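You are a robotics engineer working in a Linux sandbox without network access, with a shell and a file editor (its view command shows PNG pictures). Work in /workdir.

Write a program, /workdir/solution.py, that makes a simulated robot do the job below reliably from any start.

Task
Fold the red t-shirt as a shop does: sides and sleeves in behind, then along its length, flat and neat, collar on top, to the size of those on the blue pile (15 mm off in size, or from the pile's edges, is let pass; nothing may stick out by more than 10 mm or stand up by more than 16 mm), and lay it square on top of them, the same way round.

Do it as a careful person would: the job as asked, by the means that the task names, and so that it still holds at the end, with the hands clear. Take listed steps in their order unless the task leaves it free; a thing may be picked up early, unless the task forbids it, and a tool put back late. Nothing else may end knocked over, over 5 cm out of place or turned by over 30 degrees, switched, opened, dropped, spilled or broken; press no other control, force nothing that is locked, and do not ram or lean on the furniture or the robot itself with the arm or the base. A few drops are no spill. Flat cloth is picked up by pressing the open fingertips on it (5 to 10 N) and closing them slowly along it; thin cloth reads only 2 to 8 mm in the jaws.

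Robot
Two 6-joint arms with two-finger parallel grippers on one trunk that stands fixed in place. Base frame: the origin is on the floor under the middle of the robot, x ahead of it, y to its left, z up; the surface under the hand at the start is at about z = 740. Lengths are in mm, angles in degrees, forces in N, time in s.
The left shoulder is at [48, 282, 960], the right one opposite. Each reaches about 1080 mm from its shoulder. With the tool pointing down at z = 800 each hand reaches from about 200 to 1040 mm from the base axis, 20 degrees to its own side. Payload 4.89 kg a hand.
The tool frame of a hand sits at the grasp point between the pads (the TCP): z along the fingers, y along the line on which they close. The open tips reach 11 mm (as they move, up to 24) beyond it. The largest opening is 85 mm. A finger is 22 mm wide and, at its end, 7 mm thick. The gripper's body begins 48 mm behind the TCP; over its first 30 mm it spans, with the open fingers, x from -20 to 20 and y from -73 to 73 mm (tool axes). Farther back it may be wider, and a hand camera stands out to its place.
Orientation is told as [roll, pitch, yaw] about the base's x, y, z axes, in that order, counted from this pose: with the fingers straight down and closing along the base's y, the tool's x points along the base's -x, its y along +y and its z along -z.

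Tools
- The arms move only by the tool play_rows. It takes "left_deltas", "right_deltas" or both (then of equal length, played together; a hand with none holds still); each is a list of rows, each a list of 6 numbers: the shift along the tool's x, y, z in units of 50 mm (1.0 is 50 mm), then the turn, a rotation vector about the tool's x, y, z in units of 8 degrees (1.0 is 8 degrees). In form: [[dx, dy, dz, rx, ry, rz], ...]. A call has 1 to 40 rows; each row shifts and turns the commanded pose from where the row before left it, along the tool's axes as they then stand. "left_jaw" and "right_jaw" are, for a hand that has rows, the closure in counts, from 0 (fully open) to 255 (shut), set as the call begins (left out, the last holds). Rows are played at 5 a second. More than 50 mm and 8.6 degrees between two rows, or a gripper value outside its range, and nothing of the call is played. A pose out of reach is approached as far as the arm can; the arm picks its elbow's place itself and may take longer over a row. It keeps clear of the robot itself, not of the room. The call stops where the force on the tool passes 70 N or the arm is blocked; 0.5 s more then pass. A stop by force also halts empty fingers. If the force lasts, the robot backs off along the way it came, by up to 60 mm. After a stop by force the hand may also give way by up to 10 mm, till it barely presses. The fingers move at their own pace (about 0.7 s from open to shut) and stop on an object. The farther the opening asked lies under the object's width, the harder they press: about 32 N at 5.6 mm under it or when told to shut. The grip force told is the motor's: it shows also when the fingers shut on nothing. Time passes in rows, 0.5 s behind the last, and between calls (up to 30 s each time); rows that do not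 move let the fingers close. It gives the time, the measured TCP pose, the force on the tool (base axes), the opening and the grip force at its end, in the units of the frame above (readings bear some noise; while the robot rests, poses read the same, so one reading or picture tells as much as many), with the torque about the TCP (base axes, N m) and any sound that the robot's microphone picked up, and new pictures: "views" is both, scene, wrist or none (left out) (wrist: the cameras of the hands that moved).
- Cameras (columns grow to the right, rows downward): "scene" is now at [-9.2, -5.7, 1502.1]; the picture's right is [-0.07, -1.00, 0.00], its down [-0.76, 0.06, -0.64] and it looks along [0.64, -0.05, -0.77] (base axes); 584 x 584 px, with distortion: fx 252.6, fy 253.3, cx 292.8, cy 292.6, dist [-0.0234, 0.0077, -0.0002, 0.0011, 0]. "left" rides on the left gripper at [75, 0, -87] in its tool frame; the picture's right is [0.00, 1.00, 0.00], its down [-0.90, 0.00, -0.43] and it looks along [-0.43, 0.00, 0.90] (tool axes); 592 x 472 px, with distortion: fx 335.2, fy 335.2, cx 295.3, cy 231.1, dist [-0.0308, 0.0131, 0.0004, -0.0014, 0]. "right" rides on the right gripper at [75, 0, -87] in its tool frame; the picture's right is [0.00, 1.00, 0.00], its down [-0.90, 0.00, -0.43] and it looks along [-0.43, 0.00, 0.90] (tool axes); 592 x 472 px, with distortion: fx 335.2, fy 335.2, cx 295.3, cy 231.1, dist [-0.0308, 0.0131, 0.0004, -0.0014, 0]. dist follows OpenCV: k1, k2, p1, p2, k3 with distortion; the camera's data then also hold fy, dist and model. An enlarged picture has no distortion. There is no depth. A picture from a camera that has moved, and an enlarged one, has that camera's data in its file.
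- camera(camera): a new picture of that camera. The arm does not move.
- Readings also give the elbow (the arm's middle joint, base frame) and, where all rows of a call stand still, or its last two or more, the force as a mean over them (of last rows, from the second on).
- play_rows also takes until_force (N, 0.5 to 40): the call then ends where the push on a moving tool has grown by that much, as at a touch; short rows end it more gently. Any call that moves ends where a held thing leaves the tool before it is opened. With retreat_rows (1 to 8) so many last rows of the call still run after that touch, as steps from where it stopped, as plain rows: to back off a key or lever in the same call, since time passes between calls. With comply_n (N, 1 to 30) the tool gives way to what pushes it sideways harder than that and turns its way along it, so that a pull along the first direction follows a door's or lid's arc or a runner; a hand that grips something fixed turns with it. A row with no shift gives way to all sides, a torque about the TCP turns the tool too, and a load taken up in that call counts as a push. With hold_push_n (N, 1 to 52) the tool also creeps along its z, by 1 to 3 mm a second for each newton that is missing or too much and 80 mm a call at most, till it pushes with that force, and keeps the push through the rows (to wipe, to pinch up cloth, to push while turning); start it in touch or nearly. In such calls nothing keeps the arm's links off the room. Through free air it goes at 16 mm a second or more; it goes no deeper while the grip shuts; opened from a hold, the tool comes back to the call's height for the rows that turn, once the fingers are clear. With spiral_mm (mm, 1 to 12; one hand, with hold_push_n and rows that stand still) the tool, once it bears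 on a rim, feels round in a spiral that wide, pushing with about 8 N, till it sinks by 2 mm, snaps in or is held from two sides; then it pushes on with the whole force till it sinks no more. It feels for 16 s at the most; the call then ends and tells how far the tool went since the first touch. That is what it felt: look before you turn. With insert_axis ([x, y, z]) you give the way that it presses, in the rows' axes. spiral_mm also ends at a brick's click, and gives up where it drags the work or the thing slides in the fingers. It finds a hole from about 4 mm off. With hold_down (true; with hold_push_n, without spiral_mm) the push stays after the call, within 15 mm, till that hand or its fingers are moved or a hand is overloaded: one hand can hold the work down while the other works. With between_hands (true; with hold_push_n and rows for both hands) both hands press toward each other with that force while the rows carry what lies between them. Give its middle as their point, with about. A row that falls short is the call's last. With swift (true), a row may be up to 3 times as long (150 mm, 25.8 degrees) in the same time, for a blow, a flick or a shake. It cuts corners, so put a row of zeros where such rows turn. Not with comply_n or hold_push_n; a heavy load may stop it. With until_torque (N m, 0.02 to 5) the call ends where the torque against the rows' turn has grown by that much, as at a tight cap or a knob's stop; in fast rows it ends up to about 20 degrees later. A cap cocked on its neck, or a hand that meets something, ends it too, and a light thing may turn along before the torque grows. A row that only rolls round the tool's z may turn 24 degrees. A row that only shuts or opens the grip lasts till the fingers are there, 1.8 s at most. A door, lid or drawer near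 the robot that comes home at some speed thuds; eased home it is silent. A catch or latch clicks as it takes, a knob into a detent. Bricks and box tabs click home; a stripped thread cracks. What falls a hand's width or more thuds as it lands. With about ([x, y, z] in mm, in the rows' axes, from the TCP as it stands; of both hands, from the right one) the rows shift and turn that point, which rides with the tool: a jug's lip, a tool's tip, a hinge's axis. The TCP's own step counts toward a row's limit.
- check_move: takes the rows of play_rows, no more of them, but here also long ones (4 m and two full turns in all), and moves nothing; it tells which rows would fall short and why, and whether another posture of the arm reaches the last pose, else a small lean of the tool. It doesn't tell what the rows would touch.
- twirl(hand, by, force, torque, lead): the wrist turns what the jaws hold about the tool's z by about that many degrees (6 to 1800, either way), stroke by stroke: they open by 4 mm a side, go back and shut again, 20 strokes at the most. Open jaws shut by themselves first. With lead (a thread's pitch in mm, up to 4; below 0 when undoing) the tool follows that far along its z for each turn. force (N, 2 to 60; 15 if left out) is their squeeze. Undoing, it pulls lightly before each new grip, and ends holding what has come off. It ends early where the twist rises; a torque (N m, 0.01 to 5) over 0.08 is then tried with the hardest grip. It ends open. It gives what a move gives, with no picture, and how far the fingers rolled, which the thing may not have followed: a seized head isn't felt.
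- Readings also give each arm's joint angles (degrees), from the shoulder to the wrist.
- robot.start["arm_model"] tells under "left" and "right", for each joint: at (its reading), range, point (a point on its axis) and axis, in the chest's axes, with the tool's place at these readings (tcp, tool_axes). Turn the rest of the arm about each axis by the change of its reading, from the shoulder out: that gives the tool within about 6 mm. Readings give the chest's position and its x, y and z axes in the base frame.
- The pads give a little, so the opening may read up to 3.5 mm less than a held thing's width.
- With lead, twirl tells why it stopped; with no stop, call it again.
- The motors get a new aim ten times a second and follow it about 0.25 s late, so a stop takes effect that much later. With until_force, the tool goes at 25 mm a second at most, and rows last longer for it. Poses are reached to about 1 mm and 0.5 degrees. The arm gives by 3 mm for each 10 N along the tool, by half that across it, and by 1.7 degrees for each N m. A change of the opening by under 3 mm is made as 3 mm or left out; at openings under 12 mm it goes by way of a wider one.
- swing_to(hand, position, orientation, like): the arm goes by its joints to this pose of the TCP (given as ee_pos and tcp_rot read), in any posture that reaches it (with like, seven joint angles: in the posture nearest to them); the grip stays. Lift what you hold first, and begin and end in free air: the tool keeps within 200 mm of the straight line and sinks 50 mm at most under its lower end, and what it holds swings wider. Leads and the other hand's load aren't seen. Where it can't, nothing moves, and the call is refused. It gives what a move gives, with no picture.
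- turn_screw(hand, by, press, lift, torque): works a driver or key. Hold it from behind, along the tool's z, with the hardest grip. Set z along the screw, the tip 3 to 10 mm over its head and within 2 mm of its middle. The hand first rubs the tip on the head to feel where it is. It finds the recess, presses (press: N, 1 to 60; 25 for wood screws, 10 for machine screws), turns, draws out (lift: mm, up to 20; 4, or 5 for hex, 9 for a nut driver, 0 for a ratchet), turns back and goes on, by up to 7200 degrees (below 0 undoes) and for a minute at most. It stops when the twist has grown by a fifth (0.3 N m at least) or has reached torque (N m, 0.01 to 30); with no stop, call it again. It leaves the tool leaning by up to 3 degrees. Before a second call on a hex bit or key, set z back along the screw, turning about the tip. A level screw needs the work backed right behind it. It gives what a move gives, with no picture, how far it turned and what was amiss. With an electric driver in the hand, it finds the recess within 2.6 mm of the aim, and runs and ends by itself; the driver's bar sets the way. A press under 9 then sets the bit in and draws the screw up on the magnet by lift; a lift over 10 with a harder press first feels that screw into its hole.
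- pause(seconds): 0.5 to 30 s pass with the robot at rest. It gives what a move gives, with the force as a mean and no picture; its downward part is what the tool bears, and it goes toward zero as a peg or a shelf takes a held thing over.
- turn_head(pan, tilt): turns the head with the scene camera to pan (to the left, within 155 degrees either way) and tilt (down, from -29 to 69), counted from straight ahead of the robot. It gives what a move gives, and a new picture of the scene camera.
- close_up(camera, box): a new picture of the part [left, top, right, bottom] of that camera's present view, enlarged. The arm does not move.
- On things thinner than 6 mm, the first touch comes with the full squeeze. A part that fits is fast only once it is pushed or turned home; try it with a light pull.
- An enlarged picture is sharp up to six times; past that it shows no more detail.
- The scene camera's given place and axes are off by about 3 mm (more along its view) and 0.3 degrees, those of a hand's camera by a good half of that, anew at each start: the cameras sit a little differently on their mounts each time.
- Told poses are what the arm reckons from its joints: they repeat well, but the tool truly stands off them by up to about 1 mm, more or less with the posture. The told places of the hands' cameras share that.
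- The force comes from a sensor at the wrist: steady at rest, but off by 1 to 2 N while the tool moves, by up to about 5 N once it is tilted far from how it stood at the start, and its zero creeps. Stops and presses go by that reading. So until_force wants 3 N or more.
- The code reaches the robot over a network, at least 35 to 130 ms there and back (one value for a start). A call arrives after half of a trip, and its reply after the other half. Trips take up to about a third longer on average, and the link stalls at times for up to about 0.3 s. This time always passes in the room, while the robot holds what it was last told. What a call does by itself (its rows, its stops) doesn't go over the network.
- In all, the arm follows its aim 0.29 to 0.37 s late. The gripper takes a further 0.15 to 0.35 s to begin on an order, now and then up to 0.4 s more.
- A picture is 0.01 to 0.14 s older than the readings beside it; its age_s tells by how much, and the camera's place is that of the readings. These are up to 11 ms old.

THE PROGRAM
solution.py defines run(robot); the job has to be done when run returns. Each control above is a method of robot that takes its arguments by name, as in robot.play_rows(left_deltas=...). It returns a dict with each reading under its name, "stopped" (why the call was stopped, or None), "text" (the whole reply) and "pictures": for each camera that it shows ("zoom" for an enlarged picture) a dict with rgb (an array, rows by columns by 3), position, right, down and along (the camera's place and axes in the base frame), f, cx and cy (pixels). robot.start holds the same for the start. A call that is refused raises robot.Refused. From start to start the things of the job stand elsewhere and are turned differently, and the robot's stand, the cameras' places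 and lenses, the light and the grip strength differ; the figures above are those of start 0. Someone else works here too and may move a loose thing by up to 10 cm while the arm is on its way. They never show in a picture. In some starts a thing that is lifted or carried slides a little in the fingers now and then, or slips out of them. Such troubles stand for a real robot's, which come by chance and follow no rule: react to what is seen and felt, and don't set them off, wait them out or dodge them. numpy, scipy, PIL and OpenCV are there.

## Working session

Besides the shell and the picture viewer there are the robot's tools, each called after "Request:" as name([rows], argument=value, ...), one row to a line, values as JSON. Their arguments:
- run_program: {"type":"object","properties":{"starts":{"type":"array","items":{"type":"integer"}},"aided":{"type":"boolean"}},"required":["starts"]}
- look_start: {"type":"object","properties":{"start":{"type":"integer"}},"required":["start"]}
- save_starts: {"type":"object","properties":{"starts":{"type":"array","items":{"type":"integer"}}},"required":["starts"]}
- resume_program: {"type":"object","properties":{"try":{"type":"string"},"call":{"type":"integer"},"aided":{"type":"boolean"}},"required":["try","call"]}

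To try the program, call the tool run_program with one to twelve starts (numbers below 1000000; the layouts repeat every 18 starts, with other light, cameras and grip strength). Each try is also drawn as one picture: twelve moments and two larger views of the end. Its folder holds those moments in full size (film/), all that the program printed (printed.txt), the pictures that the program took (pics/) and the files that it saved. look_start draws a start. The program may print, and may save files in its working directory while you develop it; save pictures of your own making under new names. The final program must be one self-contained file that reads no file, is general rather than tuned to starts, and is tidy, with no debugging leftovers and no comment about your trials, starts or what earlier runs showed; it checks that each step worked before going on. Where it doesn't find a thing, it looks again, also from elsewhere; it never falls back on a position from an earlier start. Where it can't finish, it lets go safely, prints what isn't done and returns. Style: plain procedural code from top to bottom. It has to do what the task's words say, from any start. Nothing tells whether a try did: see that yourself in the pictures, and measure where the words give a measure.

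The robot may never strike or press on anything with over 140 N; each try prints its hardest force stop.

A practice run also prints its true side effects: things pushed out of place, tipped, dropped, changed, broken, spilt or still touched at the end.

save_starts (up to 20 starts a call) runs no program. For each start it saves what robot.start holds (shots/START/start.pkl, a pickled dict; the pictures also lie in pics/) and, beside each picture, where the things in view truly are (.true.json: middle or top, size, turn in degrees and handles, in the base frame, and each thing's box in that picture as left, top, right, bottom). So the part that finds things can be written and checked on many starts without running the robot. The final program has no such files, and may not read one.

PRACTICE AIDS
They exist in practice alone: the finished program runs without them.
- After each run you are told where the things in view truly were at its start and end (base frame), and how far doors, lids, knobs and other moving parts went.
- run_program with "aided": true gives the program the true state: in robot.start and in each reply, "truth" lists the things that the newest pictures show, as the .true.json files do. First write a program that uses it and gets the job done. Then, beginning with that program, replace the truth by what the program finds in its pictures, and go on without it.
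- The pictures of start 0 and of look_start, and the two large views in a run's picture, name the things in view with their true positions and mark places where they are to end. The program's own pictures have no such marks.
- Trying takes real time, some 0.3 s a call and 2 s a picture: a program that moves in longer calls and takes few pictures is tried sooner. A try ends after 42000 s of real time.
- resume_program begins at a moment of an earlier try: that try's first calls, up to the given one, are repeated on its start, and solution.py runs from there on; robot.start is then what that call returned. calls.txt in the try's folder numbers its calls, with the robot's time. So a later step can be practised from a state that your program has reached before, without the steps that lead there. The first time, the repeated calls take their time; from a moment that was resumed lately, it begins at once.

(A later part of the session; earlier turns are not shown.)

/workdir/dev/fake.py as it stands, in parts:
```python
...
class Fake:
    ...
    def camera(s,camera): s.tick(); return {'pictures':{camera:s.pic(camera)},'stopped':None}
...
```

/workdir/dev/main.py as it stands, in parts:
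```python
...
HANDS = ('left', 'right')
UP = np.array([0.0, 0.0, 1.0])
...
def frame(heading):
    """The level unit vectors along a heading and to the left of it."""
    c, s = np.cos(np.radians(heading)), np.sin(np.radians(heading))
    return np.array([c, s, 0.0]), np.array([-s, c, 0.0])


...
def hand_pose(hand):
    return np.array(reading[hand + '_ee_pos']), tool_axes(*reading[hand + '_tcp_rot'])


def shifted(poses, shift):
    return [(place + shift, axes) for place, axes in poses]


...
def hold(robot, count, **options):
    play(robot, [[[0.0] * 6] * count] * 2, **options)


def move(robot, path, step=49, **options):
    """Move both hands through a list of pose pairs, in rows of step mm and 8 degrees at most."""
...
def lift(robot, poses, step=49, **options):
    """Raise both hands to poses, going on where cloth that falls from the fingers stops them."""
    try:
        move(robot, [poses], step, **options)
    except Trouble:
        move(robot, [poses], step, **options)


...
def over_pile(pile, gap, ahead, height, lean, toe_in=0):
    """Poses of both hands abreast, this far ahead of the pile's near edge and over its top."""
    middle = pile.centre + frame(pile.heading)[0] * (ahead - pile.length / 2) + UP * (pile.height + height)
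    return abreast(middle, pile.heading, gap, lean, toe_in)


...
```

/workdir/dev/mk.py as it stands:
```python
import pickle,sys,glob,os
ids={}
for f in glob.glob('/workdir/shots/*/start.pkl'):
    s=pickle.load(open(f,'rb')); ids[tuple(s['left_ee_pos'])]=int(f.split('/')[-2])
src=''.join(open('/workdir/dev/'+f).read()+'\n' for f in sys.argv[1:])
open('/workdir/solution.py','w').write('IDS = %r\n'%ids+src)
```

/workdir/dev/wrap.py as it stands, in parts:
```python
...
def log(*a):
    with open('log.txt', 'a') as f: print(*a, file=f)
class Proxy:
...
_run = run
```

```bash
cd /workdir && grep -m1 "TRUTH pat3.*red" runs/014_start104/log.txt; grep -m1 "TRUTH.*blue" runs/014_start104/log.txt; grep -m1 "TRUTH.*red" runs/014_start104/log.txt; grep "TRUTH measurestrip.*red" runs/014_start104/log.txt; cat dev/t26.py; for d in runs/014_start*; do echo -n "$d $(grep variant $d/log.txt) : "; grep "TRUTH.*red t" $d/log.txt | python3 -c "
import sys,json
print(' '.join('%s=%.0f'%(l.split()[1][:6]+l.split()[1][-1],json.loads(l.split(' ',2)[2])['top_z']-(740 if 'strip' in l or 'pinch' in l else 781)) for l in sys.stdin if l.split()[1][:3] in ('pat','sur') or 'strip' in l))"; done; grep -A14 "^pat0" runs/014_start104/log.txt | grep -v TRUTH | cut -c1-220
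```

```text
TRUTH pat3 {"name": "red t-shirt", "centre": [539.0, -234.0, 792.0], "corners": [[459.0, -150.0, 790.0], [455.0, -317.0, 795.0], [641.0, -318.0, 788.0], [622.0, -137.0, 785.0]], "top_z": 812.0, "own_corners": [[610.0, -211.0, 795.0], [615.0, -251.0, 788.0], [576.0, -227.0, 786.0], [589.0, -238.0, 802.0]], "lies_open": 0.31, "neck": [642.0, -232.0, 782.0]}
TRUTH find1 {"name": "folded blue t-shirt", "centre": [546.0, -233.0, 770.0], "size": [180.0, 199.0, 20.0], "yaw": -89.0, "tilt": 0, "foot_top_z": [760.0, 781.0]}
TRUTH find1 {"name": "red t-shirt", "centre": [665.0, 35.0, 742.0], "corners": [[460.0, 186.0, 742.0], [460.0, -116.0, 743.0], [766.0, -195.0, 743.0], [766.0, 265.0, 743.0]], "top_z": 748.0, "own_corners": [[460.0, 186.0, 742.0], [460.0, -116.0, 743.0], [766.0, -195.0, 743.0], [766.0, 265.0, 743.0]], "lies_open": 1.0, "neck": [845.0, 35.0, 742.0]}
TRUTH measurestrip1 {"name": "red t-shirt", "centre": [616.0, 116.0, 747.0], "corners": [[453.0, -31.0, 755.0], [606.0, -102.0, 753.0], [766.0, 234.0, 750.0], [610.0, 301.0, 752.0]], "top_z": 761.0, "own_corners": [[495.0, -53.0, 742.0], [554.0, -75.0, 741.0], [616.0, 228.0, 741.0], [686.0, 183.0, 748.0]], "lies_open": 0.56, "neck": [691.0, 276.0, 742.0]}
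from t3 import *
ims=[]
for s in map(int,sys.argv[2:]):
    d=f'runs/{sys.argv[1]}_start{s}'; C,P,psi=tr(s); pics(d,'foldontopile1')
    for h in HANDS:
        p=reading['pictures'][h]; im=p['rgb'].copy(); pts=hand_outline([p],'red',793)
        for q in project(p,pts).astype(int): cv2.circle(im,tuple(q),1,(0,255,0),-1)
        A,B=frame(psi)
        for a in (-50,50):
            q=project(p,np.array([P+UP*53+A*a+B*b*(1 if h=='left' else -1) for b in (60,120)])).astype(int); cv2.line(im,tuple(q[0]),tuple(q[1]),(0,0,255),1)
        cv2.putText(im,f'{s} {h}',(5,460),0,.8,(255,255,0),2); ims.append(cv2.resize(im,None,fx=.7,fy=.7))
cv2.imwrite('dev/t.png',np.vstack([np.hstack(ims[i:i+4]) for i in range(0,len(ims),4)])[...,::-1])
runs/014_start104 variant 104 (1,'a') : survey1=-33 survey2=-33 measur1=21 pat00=34 pat11=32 pat22=33 pat33=31 pat44=31 survey3=31 survey4=31
runs/014_start106 variant 106 (2,'b') : survey1=-33 survey2=-33 measur1=21 pat00=35 pat11=35 pat22=33 pat33=29 pat44=29 survey3=29 survey4=29
runs/014_start108 variant 108 (1,'c') : survey1=-33 survey2=-33 measur1=21 pat00=37 pat11=33 pat22=32 pat33=32 pat44=31 survey3=31 survey4=31
runs/014_start109 variant 109 (2,'a') : survey1=-33 survey2=-33 measur1=21 pat00=37 pat11=32 pat22=31 pat33=30 pat44=30 survey3=30 survey4=30
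runs/014_start110 variant 110 (1,'b') : survey1=-33 survey2=-33 measur1=21 pat00=34 pat11=34 pat22=30 pat33=27 pat44=27 survey3=27 survey4=27
runs/014_start111 variant 111 (2,'c') : survey1=-33 survey2=-33 measur1=21 pat00=35 pat11=35 pat22=31 pat33=27 pat44=27 survey3=27 survey4=27
runs/014_start113 variant 113 (1,'a') : survey1=-33 survey2=-33 measur1=20 pat00=35 pat11=32 pat22=32 pat33=31 pat44=29 survey3=29 survey4=29
runs/014_start114 variant 114 (2,'b') : survey1=-33 survey2=-33 measur1=21 pat00=34 pat11=35 pat22=33 pat33=31 pat44=30 survey3=30 survey4=30
runs/014_start129 variant 129 (1,'c') : survey1=-33 survey2=-33 measur1=21 pat00=34 pat11=34 pat22=32 pat33=29 pat44=29 survey3=29 survey4=29
runs/014_start133 variant 133 (2,'a') : survey1=-33 survey2=-33 measur1=21 pat00=32 pat11=30 pat22=30 pat33=30 pat44=29 survey3=29 survey4=29
runs/014_start134 variant 134 (1,'b') : survey1=-33 survey2=-33 measur1=23 pat00=34 pat11=32 pat22=32 pat33=31 pat44=30 survey3=30 survey4=30
runs/014_start135 variant 135 (2,'c') : survey1=-33 survey2=-33 measur1=23 pat00=35 pat11=32 pat22=33 pat33=31 pat44=30 survey3=30 survey4=30
pat0 keys ['pictures', 'stopped', 'taken', 'text', 'truth']
patflat        t=66.3 real=2814 stop=None l [581.2, -189.3, 815.4] [-0.1, -14.9, -89.3] F[-0.5, 0.5, 0.2] o49.7 | r [583.2, -269.8, 816.3] [0.3, -14.9, 91.0] F[-0.1, -1.1, 1.2] o50.4
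patflat        t=67.6 real=2898 stop=None l [582.1, -191.5, 809.2] [-0.1, -14.9, -89.3] F[-1.4, 4.8, 8.8] o50.0 | r [583.0, -268.4, 811.4] [0.2, -14.8, 91.0] F[0.2, -2.2, 5.7] o50.4
patflat        t=68.7 real=2951 stop=None l [581.8, -190.5, 866.7] [-0.1, -14.9, -89.3] F[-0.3, 0.4, -0.7] o49.7 | r [582.4, -270.4, 868.6] [0.1, -15.2, 90.6] F[0.0, -0.7, 0.3] o50.4
pat1 keys ['pictures', 'stopped', 'taken', 'text', 'truth']
patflat        t=70.2 real=2978 stop=None l [560.7, -158.7, 817.6] [0.0, -2.8, -89.3] F[0.0, 0.3, 0.6] o49.7 | r [562.5, -302.2, 817.0] [-0.2, -3.1, 90.6] F[0.2, -0.3, 0.4] o50.4
patflat        t=71.5 real=3052 stop=None l [561.4, -159.4, 808.7] [0.1, -3.0, -89.3] F[-1.8, 1.9, 11.6] o50.4 | r [563.1, -301.2, 808.7] [-0.3, -3.2, 90.6] F[-0.9, -0.4, 8.6] o50.8
patflat        t=72.5 real=3097 stop=None l [560.4, -158.1, 866.1] [0.0, -2.8, -89.2] F[0.2, 0.7, -0.7] o49.7 | r [562.7, -302.1, 868.8] [0.3, -2.7, 90.6] F[0.1, -0.4, 0.1] o50.4
pat2 keys ['pictures', 'stopped', 'taken', 'text', 'truth']
```

```bash
cd /workdir && cp dev/main.py dev/main_015.py
cat > dev/v16.py <<'EOF'
# by true pile centre: force, start gap, stroke a side
VAR = {(588,-289): (5,90,12), (497,-349): (5,90,12), (536,-236): (3,60,35), (531,-291): (8,90,8), (554,-337): (3,60,35), (605,-235): (8,90,8),
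       (599,-283): (5,90,12), (498,-340): (3,60,35), (547,-323): (8,90,8), (550,-175): (5,90,12), (508,-332): (3,60,35), (498,-295): (5,90,12)}
_height_of = height_of
def height_of(box, pictures):
    z = _height_of(box, pictures); log('HEIGHT', z); return z if not FAKE else 36
_pat = pat_flat
def shot(robot, tag):
    robot.tag = tag; robot.camera(camera='left'); robot.tag = None
def pat_flat(robot, pile):
    shot(robot, 'laid'); _pat(robot, pile); shot(robot, 'patted')
    force, gap, stroke = V
    left = frame(pile.heading)[1]
    for k, ahead in enumerate((0.66, 0.36)):
        poses = over_pile(pile, gap, ahead * pile.length, 16, 0, 3)
        move(robot, [shifted(poses, UP * 50), poses], opening=40)
        hold(robot, 2, hold_push_n=force)
        now = [hand_pose(h) for h in HANDS]
        move(robot, [[(p + left * side * stroke, a) for side, (p, a) in zip((1, -1), now)]], 6, hold_push_n=force)
        lift(robot, shifted(map(hand_pose, HANDS), UP * 55))
        shot(robot, 'stroke%d' % k)
def run(robot):
    global V, FAKE
    FAKE = type(robot).__name__ == 'Fake'; V = (5, 90, 12)
    for t in robot.start.get('truth') or []:
        if t['name'].startswith('folded blue') and t['centre'][2] > 760:
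            V = VAR[min(VAR, key=lambda k: np.hypot(k[0] - t['centre'][0], k[1] - t['centre'][1]))]
    log('variant', str(V).replace(' ', ''))
    _run(Proxy(robot))
EOF
python3 dev/mk.py main.py wrap.py v16.py && python3 dev/fake.py 100 111 117 2>&1 | tail -12; tail -12 log.txt | cut -c1-200
```

```text
Not done: the shirt does not lie folded square on the pile (it measures 211 x 197 mm on a pile of 199 x 179 mm, with an edge 9 mm off).
100 calls 55 time 73 []
Not done: the shirt does not lie folded square on the pile (it measures 212 x 197 mm on a pile of 198 x 179 mm, with an edge 9 mm off).
111 calls 55 time 73 []
Not done: the shirt does not lie folded square on the pile (it measures 210 x 197 mm on a pile of 198 x 179 mm, with an edge 9 mm off).
117 calls 55 time 75 []tail: cannot open 'log.txt' for reading: No such file or directory
```

Request:
run_program(starts=[200,201,202,203,204,205,206,207,208,209,210,211], aided=true)

```text
start 200: the program ran to its end; ended at 94 s after 53 calls; force stops 1, the hardest at 123 N; side effects: none; picture: runs/016_start200/film.png
truly, at the start (base frame, mm): red t-shirt middle [715.0, -15.0, 742.0], its own corners (two of the hem, then the upper outer ends) [[510.0, 136.0, 742.0], [510.0, -166.0, 743.0], [816.0, -245.0, 743.0], [816.0, 215.0, 743.0]], the middle of its top edge [895.0, -15.0, 742.0], 100% lying open; folded blue t-shirt middle [588.0, -289.0, 770.0], turned -88.0 degrees; folded blue t-shirt middle [594.0, -283.0, 750.0], turned -91.0 degrees; yellow knob middle [682.0, -485.0, 755.0], turned -90.0 degrees; pink knob middle [620.0, -485.0, 755.0], turned -90.0 degrees; green knob middle [744.0, -485.0, 755.0], turned -90.0 degrees; thumb nut middle [815.0, -485.0, 749.0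], turned -90.0 degrees; pink napkin middle [617.0, 420.0, 746.0], its own corners [[503.0, 511.0, 744.0], [516.0, 267.0, 753.0], [619.0, 494.0, 745.0], [752.0, 526.0, 744.0]], 66% lying open; thumb nut middle [877.0, -485.0, 749.0], turned -90.0 degrees; heart ring middle [625.0, -595.0, 758.0], turned -78.0 degrees
truly, at the end (base frame, mm): red t-shirt middle [574.0, -182.0, 777.0], its own corners (two of the hem, then the upper outer ends) [[617.0, -182.0, 774.0], [509.0, -300.0, 788.0], [637.0, -183.0, 816.0], [592.0, -196.0, 782.0]], the middle of its top edge [658.0, -231.0, 791.0], 26% lying open; folded blue t-shirt middle [588.0, -289.0, 770.0], turned -88.0 degrees; pink knob middle [620.0, -485.0, 755.0], turned -90.0 degrees; folded blue t-shirt middle [593.0, -283.0, 750.0], turned -91.0 degrees; yellow knob middle [682.0, -485.0, 755.0], turned -90.0 degrees; green knob middle [744.0, -485.0, 755.0], turned -90.0 degrees; heart ring middle [625.0, -595.0, 758.0], turned -78.0 degrees; thumb nut middle [815.0, -485.0, 749.0], turned -90.0 degrees; triangle ring middle [629.0, -681.0, 758.0], turned -99.0 degrees; thumb nut middle [877.0, -485.0, 749.0], turned -90.0 degrees
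Not done: the shirt does not lie folded square on the pile (a move was stopped (stopped in row 5 (right hand): the force on the tool passed its limit at 123 N (the readings are from after the stop); the commanded pose is now the measured one)).

start 201: the program ran to its end; ended at 92 s after 53 calls; force stops 0; side effects: none; picture: runs/016_start201/film.png
truly, at the start (base frame, mm): red t-shirt middle [615.0, -65.0, 742.0], its own corners (two of the hem, then the upper outer ends) [[410.0, 86.0, 742.0], [410.0, -215.0, 743.0], [716.0, -295.0, 743.0], [716.0, 166.0, 743.0]], the middle of its top edge [795.0, -65.0, 742.0], 100% lying open; folded blue t-shirt middle [497.0, -349.0, 770.0], turned -86.0 degrees; folded blue t-shirt middle [503.0, -342.0, 750.0], turned -88.0 degrees; yellow knob middle [582.0, -535.0, 755.0], turned -90.0 degrees; green knob middle [644.0, -535.0, 755.0], turned -90.0 degrees; pink knob middle [520.0, -535.0, 755.0], turned -90.0 degrees; pink napkin middle [517.0, 370.0, 746.0], its own corners [[403.0, 461.0, 744.0], [416.0, 218.0, 753.0], [519.0, 444.0, 745.0], [652.0, 476.0, 744.0]], 66% lying open; thumb nut middle [715.0, -535.0, 749.0], turned -90.0 degrees; napkin tray middle [800.0, 380.0, 749.0], turned -90.0 degrees; thumb nut middle [777.0, -535.0, 749.0], turned -90.0 degrees; heart ring middle [525.0, -645.0, 758.0], turned -78.0 degrees
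truly, at the end (base frame, mm): red t-shirt middle [488.0, -350.0, 792.0], its own corners (two of the hem, then the upper outer ends) [[553.0, -328.0, 790.0], [559.0, -352.0, 793.0], [540.0, -317.0, 794.0], [542.0, -372.0, 796.0]], the middle of its top edge [593.0, -347.0, 782.0], 30% lying open; folded blue t-shirt middle [497.0, -350.0, 770.0], turned -85.0 degrees; folded blue t-shirt middle [502.0, -343.0, 750.0], turned -88.0 degrees; yellow knob middle [582.0, -535.0, 755.0], turned -90.0 degrees; pink knob middle [520.0, -535.0, 755.0], turned -90.0 degrees; green knob middle [644.0, -535.0, 755.0], turned -90.0 degrees; thumb nut middle [715.0, -535.0, 749.0], turned -90.0 degrees; heart ring middle [525.0, -645.0, 758.0], turned -78.0 degrees; thumb nut middle [777.0, -535.0, 749.0], turned -90.0 degrees; pink napkin middle [517.0, 370.0, 746.0], its own corners [[403.0, 461.0, 744.0], [416.0, 218.0, 753.0], [519.0, 444.0, 745.0], [652.0, 476.0, 744.0]], 66% lying open
Done: the shirt lies folded, 204 x 181 mm on a pile of 199 x 179 mm, its edges within 3 mm.

start 202: the program ran to its end; ended at 88 s after 53 calls; force stops 1, the hardest at 119 N; side effects: none; picture: runs/016_start202/film.png
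truly, at the start (base frame, mm): red t-shirt middle [665.0, 35.0, 742.0], its own corners (two of the hem, then the upper outer ends) [[460.0, 186.0, 742.0], [460.0, -116.0, 743.0], [766.0, -195.0, 743.0], [766.0, 265.0, 743.0]], the middle of its top edge [845.0, 35.0, 742.0], 100% lying open; folded blue t-shirt middle [536.0, -236.0, 770.0], turned -89.0 degrees; folded blue t-shirt middle [541.0, -230.0, 750.0], turned -91.0 degrees; pink knob middle [570.0, -435.0, 755.0], turned -90.0 degrees; yellow knob middle [632.0, -435.0, 755.0], turned -90.0 degrees; green knob middle [694.0, -435.0, 755.0], turned -90.0 degrees; pink napkin middle [567.0, 470.0, 746.0], its own corners [[453.0, 561.0, 744.0], [466.0, 317.0, 753.0], [569.0, 544.0, 745.0], [702.0, 576.0, 744.0]], 66% lying open; thumb nut middle [765.0, -435.0, 749.0], turned -90.0 degrees; heart ring middle [575.0, -545.0, 758.0], turned -78.0 degrees; napkin tray middle [850.0, 480.0, 749.0], turned -90.0 degrees; thumb nut middle [827.0, -435.0, 749.0], turned -90.0 degrees
truly, at the end (base frame, mm): red t-shirt middle [516.0, 38.0, 751.0], its own corners (two of the hem, then the upper outer ends) [[539.0, -133.0, 747.0], [410.0, 39.0, 702.0], [557.0, 247.0, 744.0], [564.0, -113.0, 744.0]], the middle of its top edge [626.0, 111.0, 742.0], 50% lying open; folded blue t-shirt middle [534.0, -235.0, 770.0], turned -88.0 degrees; pink knob middle [570.0, -435.0, 755.0], turned -90.0 degrees; folded blue t-shirt middle [541.0, -229.0, 750.0], turned -91.0 degrees; yellow knob middle [632.0, -435.0, 755.0], turned -90.0 degrees; green knob middle [694.0, -435.0, 755.0], turned -90.0 degrees; heart ring middle [575.0, -545.0, 758.0], turned -78.0 degrees; thumb nut middle [765.0, -435.0, 749.0],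 turned -90.0 degrees; triangle ring middle [579.0, -631.0, 758.0], turned -99.0 degrees; thumb nut middle [827.0, -435.0, 749.0], turned -90.0 degrees
Not done: the shirt does not lie folded square on the pile (a move was stopped (stopped in row 5 (left hand): the force on the tool passed its limit at 119 N (the readings are from after the stop); the commanded pose is now the measured one)).

start 203: the program ran to its end; ended at 99 s after 56 calls; force stops 0; side effects: none; picture: runs/016_start203/film.png
truly, at the start (base frame, mm): red t-shirt middle [665.0, -15.0, 742.0], its own corners (two of the hem, then the upper outer ends) [[460.0, 136.0, 742.0], [460.0, -166.0, 743.0], [766.0, -245.0, 743.0], [766.0, 215.0, 743.0]], the middle of its top edge [845.0, -15.0, 742.0], 100% lying open; folded blue t-shirt middle [531.0, -291.0, 770.0], turned -90.0 degrees; folded blue t-shirt middle [537.0, -285.0, 750.0], turned -93.0 degrees; pink knob middle [570.0, -485.0, 755.0], turned -90.0 degrees; yellow knob middle [632.0, -485.0, 755.0], turned -90.0 degrees; green knob middle [694.0, -485.0, 755.0], turned -90.0 degrees; pink napkin middle [567.0, 420.0, 746.0], its own corners [[453.0, 511.0, 744.0], [466.0, 267.0, 753.0], [569.0, 494.0, 745.0], [702.0, 526.0, 744.0]], 66% lying open; thumb nut middle [765.0, -485.0, 749.0], turned -90.0 degrees; heart ring middle [575.0, -595.0, 758.0], turned -78.0 degrees; thumb nut middle [827.0, -485.0, 749.0], turned -90.0 degrees
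truly, at the end (base frame, mm): red t-shirt middle [522.0, -291.0, 791.0], its own corners (two of the hem, then the upper outer ends) [[599.0, -267.0, 793.0], [598.0, -299.0, 789.0], [579.0, -262.0, 794.0], [567.0, -321.0, 796.0]], the middle of its top edge [625.0, -296.0, 782.0], 30% lying open; folded blue t-shirt middle [530.0, -292.0, 770.0], turned -90.0 degrees; folded blue t-shirt middle [537.0, -285.0, 750.0], turned -93.0 degrees; pink knob middle [570.0, -485.0, 755.0], turned -90.0 degrees; yellow knob middle [632.0, -485.0, 755.0], turned -90.0 degrees; green knob middle [694.0, -485.0, 755.0], turned -90.0 degrees; thumb nut middle [765.0, -485.0, 749.0], turned -90.0 degrees; heart ring middle [575.0, -595.0, 758.0], turned -78.0 degrees; thumb nut middle [827.0, -485.0, 749.0], turned -90.0 degrees; pink napkin middle [567.0, 420.0, 746.0], its own corners [[453.0, 511.0, 744.0], [466.0, 267.0, 753.0], [569.0, 494.0, 745.0], [702.0, 526.0, 744.0]], 66% lying open
Done: the shirt lies folded, 203 x 192 mm on a pile of 199 x 180 mm, its edges within 8 mm.

start 204: the program ran to its end; ended at 87 s after 50 calls; force stops 0; side effects: child tee is still touched; picture: runs/016_start204/film.png
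truly, at the start (base frame, mm): red t-shirt middle [665.0, -65.0, 742.0], its own corners (two of the hem, then the upper outer ends) [[460.0, 86.0, 742.0], [460.0, -216.0, 743.0], [766.0, -295.0, 743.0], [766.0, 165.0, 743.0]], the middle of its top edge [845.0, -65.0, 742.0], 100% lying open; folded blue t-shirt middle [554.0, -337.0, 770.0], turned -86.0 degrees; folded blue t-shirt middle [560.0, -331.0, 750.0], turned -88.0 degrees; pink napkin middle [567.0, 370.0, 746.0], its own corners [[453.0, 461.0, 744.0], [466.0, 217.0, 753.0], [569.0, 444.0, 745.0], [702.0, 476.0, 744.0]], 66% lying open; pink knob middle [570.0, -535.0, 755.0], turned -90.0 degrees; yellow knob middle [632.0, -535.0, 755.0], turned -90.0 degrees; green knob middle [694.0, -535.0, 755.0], turned -90.0 degrees; napkin tray middle [850.0, 380.0, 749.0], turned -90.0 degrees
truly, at the end (base frame, mm): red t-shirt middle [534.0, -339.0, 810.0], its own corners (two of the hem, then the upper outer ends) [[618.0, -286.0, 794.0], [626.0, -353.0, 793.0], [601.0, -312.0, 788.0], [593.0, -346.0, 799.0]], the middle of its top edge [562.0, -332.0, 827.0], 24% lying open; folded blue t-shirt middle [554.0, -338.0, 770.0], turned -85.0 degrees; folded blue t-shirt middle [559.0, -331.0, 750.0], turned -88.0 degrees; pink knob middle [570.0, -535.0, 755.0], turned -90.0 degrees; yellow knob middle [632.0, -535.0, 755.0], turned -90.0 degrees; green knob middle [694.0, -535.0, 755.0], turned -90.0 degrees; heart ring middle [575.0, -645.0, 758.0], turned -78.0 degrees; thumb nut middle [827.0, -535.0, 749.0], turned -90.0 degrees; triangle ring middle [579.0, -731.0, 758.0], turned -99.0 degrees; onigiri press base middle [700.0, -730.0, 797.0], turned -90.0 degrees; round ring middle [575.0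, -815.0, 758.0], turned -90.0 degrees
Not done: the shirt does not lie folded square on the pile (the left hand fell short of its goal).

start 205: the program ran to its end; ended at 98 s after 53 calls; force stops 0; side effects: none; picture: runs/016_start205/film.png
truly, at the start (base frame, mm): red t-shirt middle [715.0, 35.0, 742.0], its own corners (two of the hem, then the upper outer ends) [[510.0, 186.0, 742.0], [510.0, -115.0, 743.0], [816.0, -195.0, 743.0], [816.0, 266.0, 743.0]], the middle of its top edge [895.0, 35.0, 742.0], 100% lying open; folded blue t-shirt middle [605.0, -235.0, 770.0], turned -85.0 degrees; yellow knob middle [682.0, -435.0, 755.0], turned -90.0 degrees; green knob middle [744.0, -435.0, 755.0], turned -90.0 degrees; pink napkin middle [617.0, 470.0, 746.0], its own corners [[503.0, 561.0, 744.0], [516.0, 318.0, 753.0], [619.0, 544.0, 745.0], [752.0, 576.0, 744.0]], 66% lying open; pink knob middle [620.0, -435.0, 755.0], turned -90.0 degrees; folded blue t-shirt middle [611.0, -229.0, 750.0], turned -88.0 degrees; thumb nut middle [815.0, -435.0, 749.0], turned -90.0 degrees; thumb nut middle [877.0, -435.0, 749.0], turned -90.0 degrees; heart ring middle [625.0, -545.0, 758.0], turned -78.0 degrees; onigiri press base middle [750.0, -630.0, 797.0], turned -90.0 degrees; triangle ring middle [629.0, -630.0, 758.0], turned -99.0 degrees; napkin tray middle [900.0, 480.0, 749.0], turned -90.0 degrees; mould plate middle [865.0, -630.0, 748.0], turned -88.0 degrees
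truly, at the end (base frame, mm): red t-shirt middle [594.0, -237.0, 791.0], its own corners (two of the hem, then the upper outer ends) [[675.0, -178.0, 789.0], [665.0, -251.0, 791.0], [649.0, -231.0, 790.0], [640.0, -256.0, 801.0]], the middle of its top edge [696.0, -224.0, 782.0], 30% lying open; folded blue t-shirt middle [605.0, -236.0, 770.0], turned -85.0 degrees; folded blue t-shirt middle [610.0, -229.0, 750.0], turned -88.0 degrees; yellow knob middle [682.0, -435.0, 755.0], turned -90.0 degrees; pink knob middle [620.0, -435.0, 755.0], turned -90.0 degrees; green knob middle [744.0, -435.0, 755.0], turned -90.0 degrees; thumb nut middle [815.0, -435.0, 749.0], turned -90.0 degrees; heart ring middle [625.0, -545.0, 758.0], turned -78.0 degrees; thumb nut middle [877.0, -435.0, 749.0], turned -90.0 degrees; pink napkin middle [617.0, 470.0, 746.0], its own corners [[503.0, 561.0, 744.0], [516.0, 318.0, 753.0], [619.0, 544.0, 745.0], [752.0, 576.0, 744.0]], 66% lying open
Done: the shirt lies folded, 206 x 190 mm on a pile of 200 x 180 mm, its edges within 9 mm.

start 206: the program ran to its end; ended at 96 s after 53 calls; force stops 0; side effects: none; picture: runs/016_start206/film.png
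truly, at the start (base frame, mm): red t-shirt middle [715.0, -15.0, 742.0], its own corners (two of the hem, then the upper outer ends) [[510.0, 136.0, 742.0], [510.0, -166.0, 743.0], [816.0, -245.0, 743.0], [816.0, 215.0, 743.0]], the middle of its top edge [895.0, -15.0, 742.0], 100% lying open; folded blue t-shirt middle [599.0, -283.0, 770.0], turned -86.0 degrees; folded blue t-shirt middle [604.0, -277.0, 750.0], turned -89.0 degrees; pink napkin middle [617.0, 420.0, 746.0], its own corners [[503.0, 511.0, 744.0], [516.0, 267.0, 753.0], [619.0, 494.0, 745.0], [752.0, 526.0, 744.0]], 66% lying open; pink knob middle [620.0, -485.0, 755.0], turned -90.0 degrees; yellow knob middle [682.0, -485.0, 755.0], turned -90.0 degrees; green knob middle [744.0, -485.0, 755.0], turned -90.0 degrees; heart ring middle [625.0, -595.0, 758.0], turned -78.0 degrees; thumb nut middle [815.0, -485.0, 749.0], turned -90.0 degrees
truly, at the end (base frame, mm): red t-shirt middle [592.0, -287.0, 792.0], its own corners (two of the hem, then the upper outer ends) [[674.0, -247.0, 786.0], [680.0, -302.0, 785.0], [634.0, -278.0, 786.0], [635.0, -320.0, 797.0]], the middle of its top edge [693.0, -291.0, 782.0], 29% lying open; folded blue t-shirt middle [598.0, -283.0, 770.0], turned -86.0 degrees; folded blue t-shirt middle [604.0, -277.0, 750.0], turned -89.0 degrees; yellow knob middle [682.0, -485.0, 755.0], turned -90.0 degrees; pink knob middle [620.0, -485.0, 755.0], turned -90.0 degrees; green knob middle [744.0, -485.0, 755.0], turned -90.0 degrees; thumb nut middle [815.0, -485.0, 749.0], turned -90.0 degrees; heart ring middle [625.0, -595.0, 758.0], turned -78.0 degrees; thumb nut middle [877.0, -485.0, 749.0], turned -90.0 degrees; pink napkin middle [617.0, 420.0,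 746.0], its own corners [[503.0, 511.0, 744.0], [516.0, 267.0, 753.0], [619.0, 494.0, 745.0], [752.0, 526.0, 744.0]], 66% lying open
Done: the shirt lies folded, 198 x 180 mm on a pile of 198 x 179 mm, its edges within 3 mm.

start 207: the program ran to its end; ended at 96 s after 55 calls; force stops 0; side effects: none; picture: runs/016_start207/film.png
truly, at the start (base frame, mm): red t-shirt middle [615.0, -65.0, 742.0], its own corners (two of the hem, then the upper outer ends) [[410.0, 86.0, 742.0], [410.0, -216.0, 743.0], [716.0, -295.0, 743.0], [716.0, 165.0, 743.0]], the middle of its top edge [795.0, -65.0, 742.0], 100% lying open; folded blue t-shirt middle [498.0, -340.0, 770.0], turned -98.0 degrees; folded blue t-shirt middle [504.0, -335.0, 750.0], turned -100.0 degrees; pink napkin middle [517.0, 370.0, 746.0], its own corners [[403.0, 461.0, 744.0], [416.0, 217.0, 753.0], [519.0, 444.0, 745.0], [652.0, 476.0, 744.0]], 66% lying open; pink knob middle [520.0, -535.0, 755.0], turned -90.0 degrees; yellow knob middle [582.0, -535.0, 755.0], turned -90.0 degrees; green knob middle [644.0, -535.0, 755.0], turned -90.0 degrees; napkin tray middle [800.0, 380.0, 749.0], turned -90.0 degrees; thumb nut middle [715.0, -535.0, 749.0], turned -90.0 degrees; thumb nut middle [777.0, -535.0, 749.0], turned -90.0 degrees; heart ring middle [525.0, -645.0, 758.0], turned -78.0 degrees
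truly, at the end (base frame, mm): red t-shirt middle [550.0, -206.0, 766.0], its own corners (two of the hem, then the upper outer ends) [[577.0, -305.0, 785.0], [566.0, -356.0, 786.0], [694.0, -70.0, 750.0], [568.0, -244.0, 748.0]], the middle of its top edge [604.0, -118.0, 742.0], 38% lying open; folded blue t-shirt middle [496.0, -340.0, 770.0], turned -97.0 degrees; folded blue t-shirt middle [503.0, -335.0, 750.0], turned -100.0 degrees; pink knob middle [520.0, -535.0, 755.0], turned -90.0 degrees; yellow knob middle [582.0, -535.0, 755.0], turned -90.0 degrees; green knob middle [644.0, -535.0, 755.0], turned -90.0 degrees
Not done: the shirt does not lie folded square on the pile (it measures 202 x 293 mm on a pile of 199 x 179 mm, with an edge 186 mm off).

start 208: the program ran to its end; ended at 96 s after 53 calls; force stops 0; side effects: none; picture: runs/016_start208/film.png
truly, at the start (base frame, mm): red t-shirt middle [665.0, -65.0, 742.0], its own corners (two of the hem, then the upper outer ends) [[460.0, 86.0, 742.0], [460.0, -215.0, 743.0], [766.0, -295.0, 743.0], [766.0, 166.0, 743.0]], the middle of its top edge [845.0, -65.0, 742.0], 100% lying open; folded blue t-shirt middle [547.0, -323.0, 770.0], turned -88.0 degrees; folded blue t-shirt middle [552.0, -316.0, 750.0], turned -91.0 degrees; yellow knob middle [632.0, -535.0, 755.0], turned -90.0 degrees; green knob middle [694.0, -535.0, 755.0], turned -90.0 degrees; pink knob middle [570.0, -535.0, 755.0], turned -90.0 degrees; pink napkin middle [567.0, 370.0, 746.0], its own corners [[453.0, 461.0, 744.0], [466.0, 218.0, 753.0], [569.0, 444.0, 745.0], [702.0, 476.0, 744.0]], 66% lying open; thumb nut middle [765.0, -535.0, 749.0], turned -90.0 degrees; thumb nut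 middle [827.0, -535.0, 749.0], turned -90.0 degrees; heart ring middle [575.0, -645.0, 758.0], turned -78.0 degrees
truly, at the end (base frame, mm): red t-shirt middle [537.0, -326.0, 792.0], its own corners (two of the hem, then the upper outer ends) [[618.0, -282.0, 789.0], [610.0, -348.0, 792.0], [595.0, -324.0, 798.0], [582.0, -349.0, 796.0]], the middle of its top edge [638.0, -322.0, 782.0], 31% lying open; folded blue t-shirt middle [546.0, -324.0, 770.0], turned -88.0 degrees; folded blue t-shirt middle [552.0, -318.0, 750.0], turned -91.0 degrees; yellow knob middle [632.0, -535.0, 755.0], turned -90.0 degrees; pink knob middle [570.0, -535.0, 755.0], turned -90.0 degrees; green knob middle [694.0, -535.0, 755.0], turned -90.0 degrees; thumb nut middle [765.0, -535.0, 749.0], turned -90.0 degrees; heart ring middle [575.0, -645.0, 758.0], turned -78.0 degrees; pink napkin middle [567.0, 370.0, 746.0], its own corners [[453.0, 461.0, 744.0], [466.0, 218.0, 753.0], [569.0, 444.0, 745.0], [702.0, 476.0, 744.0]], 66% lying open; thumb nut middle [827.0, -535.0, 749.0], turned -90.0 degrees
Done: the shirt lies folded, 204 x 187 mm on a pile of 199 x 180 mm, its edges within 6 mm.

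start 209: the program ran to its end; ended at 95 s after 55 calls; force stops 0; side effects: none; picture: runs/016_start209/film.png
truly, at the start (base frame, mm): red t-shirt middle [665.0, 85.0, 742.0], its own corners (two of the hem, then the upper outer ends) [[460.0, 236.0, 742.0], [460.0, -65.0, 743.0], [766.0, -145.0, 743.0], [766.0, 316.0, 743.0]], the middle of its top edge [845.0, 85.0, 742.0], 100% lying open; folded blue t-shirt middle [550.0, -175.0, 770.0], turned -83.0 degrees; folded blue t-shirt middle [555.0, -169.0, 750.0], turned -86.0 degrees; yellow knob middle [632.0, -385.0, 755.0], turned -90.0 degrees; pink knob middle [570.0, -385.0, 755.0], turned -90.0 degrees; green knob middle [694.0, -385.0, 755.0], turned -90.0 degrees; pink napkin middle [567.0, 520.0, 746.0], its own corners [[453.0, 611.0, 744.0], [466.0, 368.0, 753.0], [569.0, 594.0, 745.0], [702.0, 626.0, 744.0]], 66% lying open; napkin tray middle [850.0, 530.0, 749.0], turned -90.0 degrees; thumb nut middle [765.0, -385.0, 749.0], turned -90.0 degrees; thumb nut middle [827.0, -385.0, 749.0], turned -90.0 degrees; heart ring middle [575.0, -495.0, 758.0], turned -78.0 degrees; blue cup lid middle [820.0, 690.0, 755.0], turned -90.0 degrees
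truly, at the end (base frame, mm): red t-shirt middle [545.0, -181.0, 792.0], its own corners (two of the hem, then the upper outer ends) [[624.0, -120.0, 786.0], [619.0, -199.0, 791.0], [602.0, -177.0, 791.0], [592.0, -199.0, 799.0]], the middle of its top edge [645.0, -168.0, 782.0], 30% lying open; folded blue t-shirt middle [550.0, -176.0, 770.0], turned -83.0 degrees; folded blue t-shirt middle [555.0, -169.0, 750.0], turned -86.0 degrees; yellow knob middle [632.0, -385.0, 755.0], turned -90.0 degrees; pink knob middle [570.0, -385.0, 755.0], turned -90.0 degrees; green knob middle [694.0, -385.0, 755.0], turned -90.0 degrees; thumb nut middle [765.0, -385.0, 749.0], turned -90.0 degrees; heart ring middle [575.0, -495.0, 758.0], turned -78.0 degrees; thumb nut middle [827.0, -385.0, 749.0], turned -90.0 degrees; pink napkin middle [567.0, 520.0, 746.0], its own corners [[453.0, 611.0, 744.0], [466.0, 368.0, 753.0], [569.0, 594.0, 745.0], [702.0, 626.0, 744.0]], 66% lying open
Done: the shirt lies folded, 204 x 190 mm on a pile of 200 x 180 mm, its edges within 5 mm.

start 210: the program ran to its end; ended at 91 s after 53 calls; force stops 0; side effects: none; picture: runs/016_start210/film.png
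truly, at the start (base frame, mm): red t-shirt middle [615.0, -65.0, 742.0], its own corners (two of the hem, then the upper outer ends) [[410.0, 86.0, 742.0], [410.0, -215.0, 743.0], [716.0, -295.0, 743.0], [716.0, 166.0, 743.0]], the middle of its top edge [795.0, -65.0, 742.0], 100% lying open; folded blue t-shirt middle [508.0, -332.0, 770.0], turned -88.0 degrees; folded blue t-shirt middle [513.0, -326.0, 750.0], turned -90.0 degrees; yellow knob middle [582.0, -535.0, 755.0], turned -90.0 degrees; green knob middle [644.0, -535.0, 755.0], turned -90.0 degrees; pink knob middle [520.0, -535.0, 755.0], turned -90.0 degrees; pink napkin middle [517.0, 370.0, 746.0], its own corners [[403.0, 461.0, 744.0], [416.0, 218.0, 753.0], [519.0, 444.0, 745.0], [652.0, 476.0, 744.0]], 66% lying open; thumb nut middle [715.0, -535.0, 749.0], turned -90.0 degrees; napkin tray middle [800.0, 380.0, 749.0], turned -90.0 degrees; thumb nut middle [777.0, -535.0, 749.0], turned -90.0 degrees; heart ring middle [525.0, -645.0, 758.0], turned -78.0 degrees
truly, at the end (base frame, mm): red t-shirt middle [493.0, -331.0, 794.0], its own corners (two of the hem, then the upper outer ends) [[570.0, -297.0, 794.0], [566.0, -329.0, 788.0], [538.0, -318.0, 788.0], [543.0, -362.0, 798.0]], the middle of its top edge [597.0, -329.0, 782.0], 27% lying open; folded blue t-shirt middle [508.0, -332.0, 770.0], turned -88.0 degrees; folded blue t-shirt middle [513.0, -326.0, 750.0], turned -90.0 degrees; yellow knob middle [582.0, -535.0, 755.0], turned -90.0 degrees; pink knob middle [520.0, -535.0, 755.0], turned -90.0 degrees; green knob middle [644.0, -535.0, 755.0], turned -90.0 degrees; thumb nut middle [715.0, -535.0, 749.0], turned -90.0 degrees; heart ring middle [525.0, -645.0, 758.0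], turned -78.0 degrees; thumb nut middle [777.0, -535.0, 749.0], turned -90.0 degrees; pink napkin middle [517.0, 370.0, 746.0], its own corners [[403.0, 461.0, 744.0], [416.0, 218.0, 753.0], [519.0, 444.0, 745.0], [652.0, 476.0, 744.0]], 66% lying open
Done: the shirt lies folded, 200 x 177 mm on a pile of 199 x 180 mm, its edges within 5 mm.

start 211: the program ran to its end; ended at 98 s after 53 calls; force stops 0; side effects: none; picture: runs/016_start211/film.png
truly, at the start (base frame, mm): red t-shirt middle [615.0, -15.0, 742.0], its own corners (two of the hem, then the upper outer ends) [[410.0, 136.0, 742.0], [410.0, -166.0, 743.0], [716.0, -245.0, 743.0], [716.0, 215.0, 743.0]], the middle of its top edge [795.0, -15.0, 742.0], 100% lying open; folded blue t-shirt middle [498.0, -295.0, 770.0], turned -84.0 degrees; folded blue t-shirt middle [503.0, -288.0, 750.0], turned -87.0 degrees; pink napkin middle [517.0, 420.0, 746.0], its own corners [[403.0, 511.0, 744.0], [416.0, 267.0, 753.0], [519.0, 494.0, 745.0], [652.0, 526.0, 744.0]], 66% lying open; yellow knob middle [582.0, -485.0, 755.0], turned -90.0 degrees; napkin tray middle [800.0, 430.0, 749.0], turned -90.0 degrees; pink knob middle [520.0, -485.0, 755.0], turned -90.0 degrees; green knob middle [644.0, -485.0, 755.0], turned -90.0 degrees; thumb nut middle [715.0, -485.0, 749.0], turned -90.0 degrees; thumb nut middle [777.0, -485.0, 749.0], turned -90.0 degrees
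truly, at the end (base frame, mm): red t-shirt middle [489.0, -294.0, 792.0], its own corners (two of the hem, then the upper outer ends) [[572.0, -239.0, 788.0], [561.0, -317.0, 788.0], [549.0, -292.0, 793.0], [537.0, -311.0, 798.0]], the middle of its top edge [592.0, -285.0, 782.0], 30% lying open; folded blue t-shirt middle [497.0, -292.0, 770.0], turned -84.0 degrees; folded blue t-shirt middle [502.0, -286.0, 750.0], turned -87.0 degrees; yellow knob middle [582.0, -485.0, 755.0], turned -90.0 degrees; pink knob middle [520.0, -485.0, 755.0], turned -90.0 degrees; green knob middle [644.0, -485.0, 755.0], turned -90.0 degrees; thumb nut middle [715.0, -485.0, 749.0], turned -90.0 degrees; heart ring middle [525.0, -595.0, 758.0], turned -78.0 degrees; thumb nut middle [777.0, -485.0, 749.0], turned -90.0 degrees; pink napkin middle [517.0, 420.0, 746.0], its own corners [[403.0, 511.0, 744.0], [416.0, 267.0, 753.0], [519.0, 494.0, 745.0], [652.0, 526.0, 744.0]], 66% lying open
Done: the shirt lies folded, 203 x 187 mm on a pile of 199 x 180 mm, its edges within 9 mm.
```

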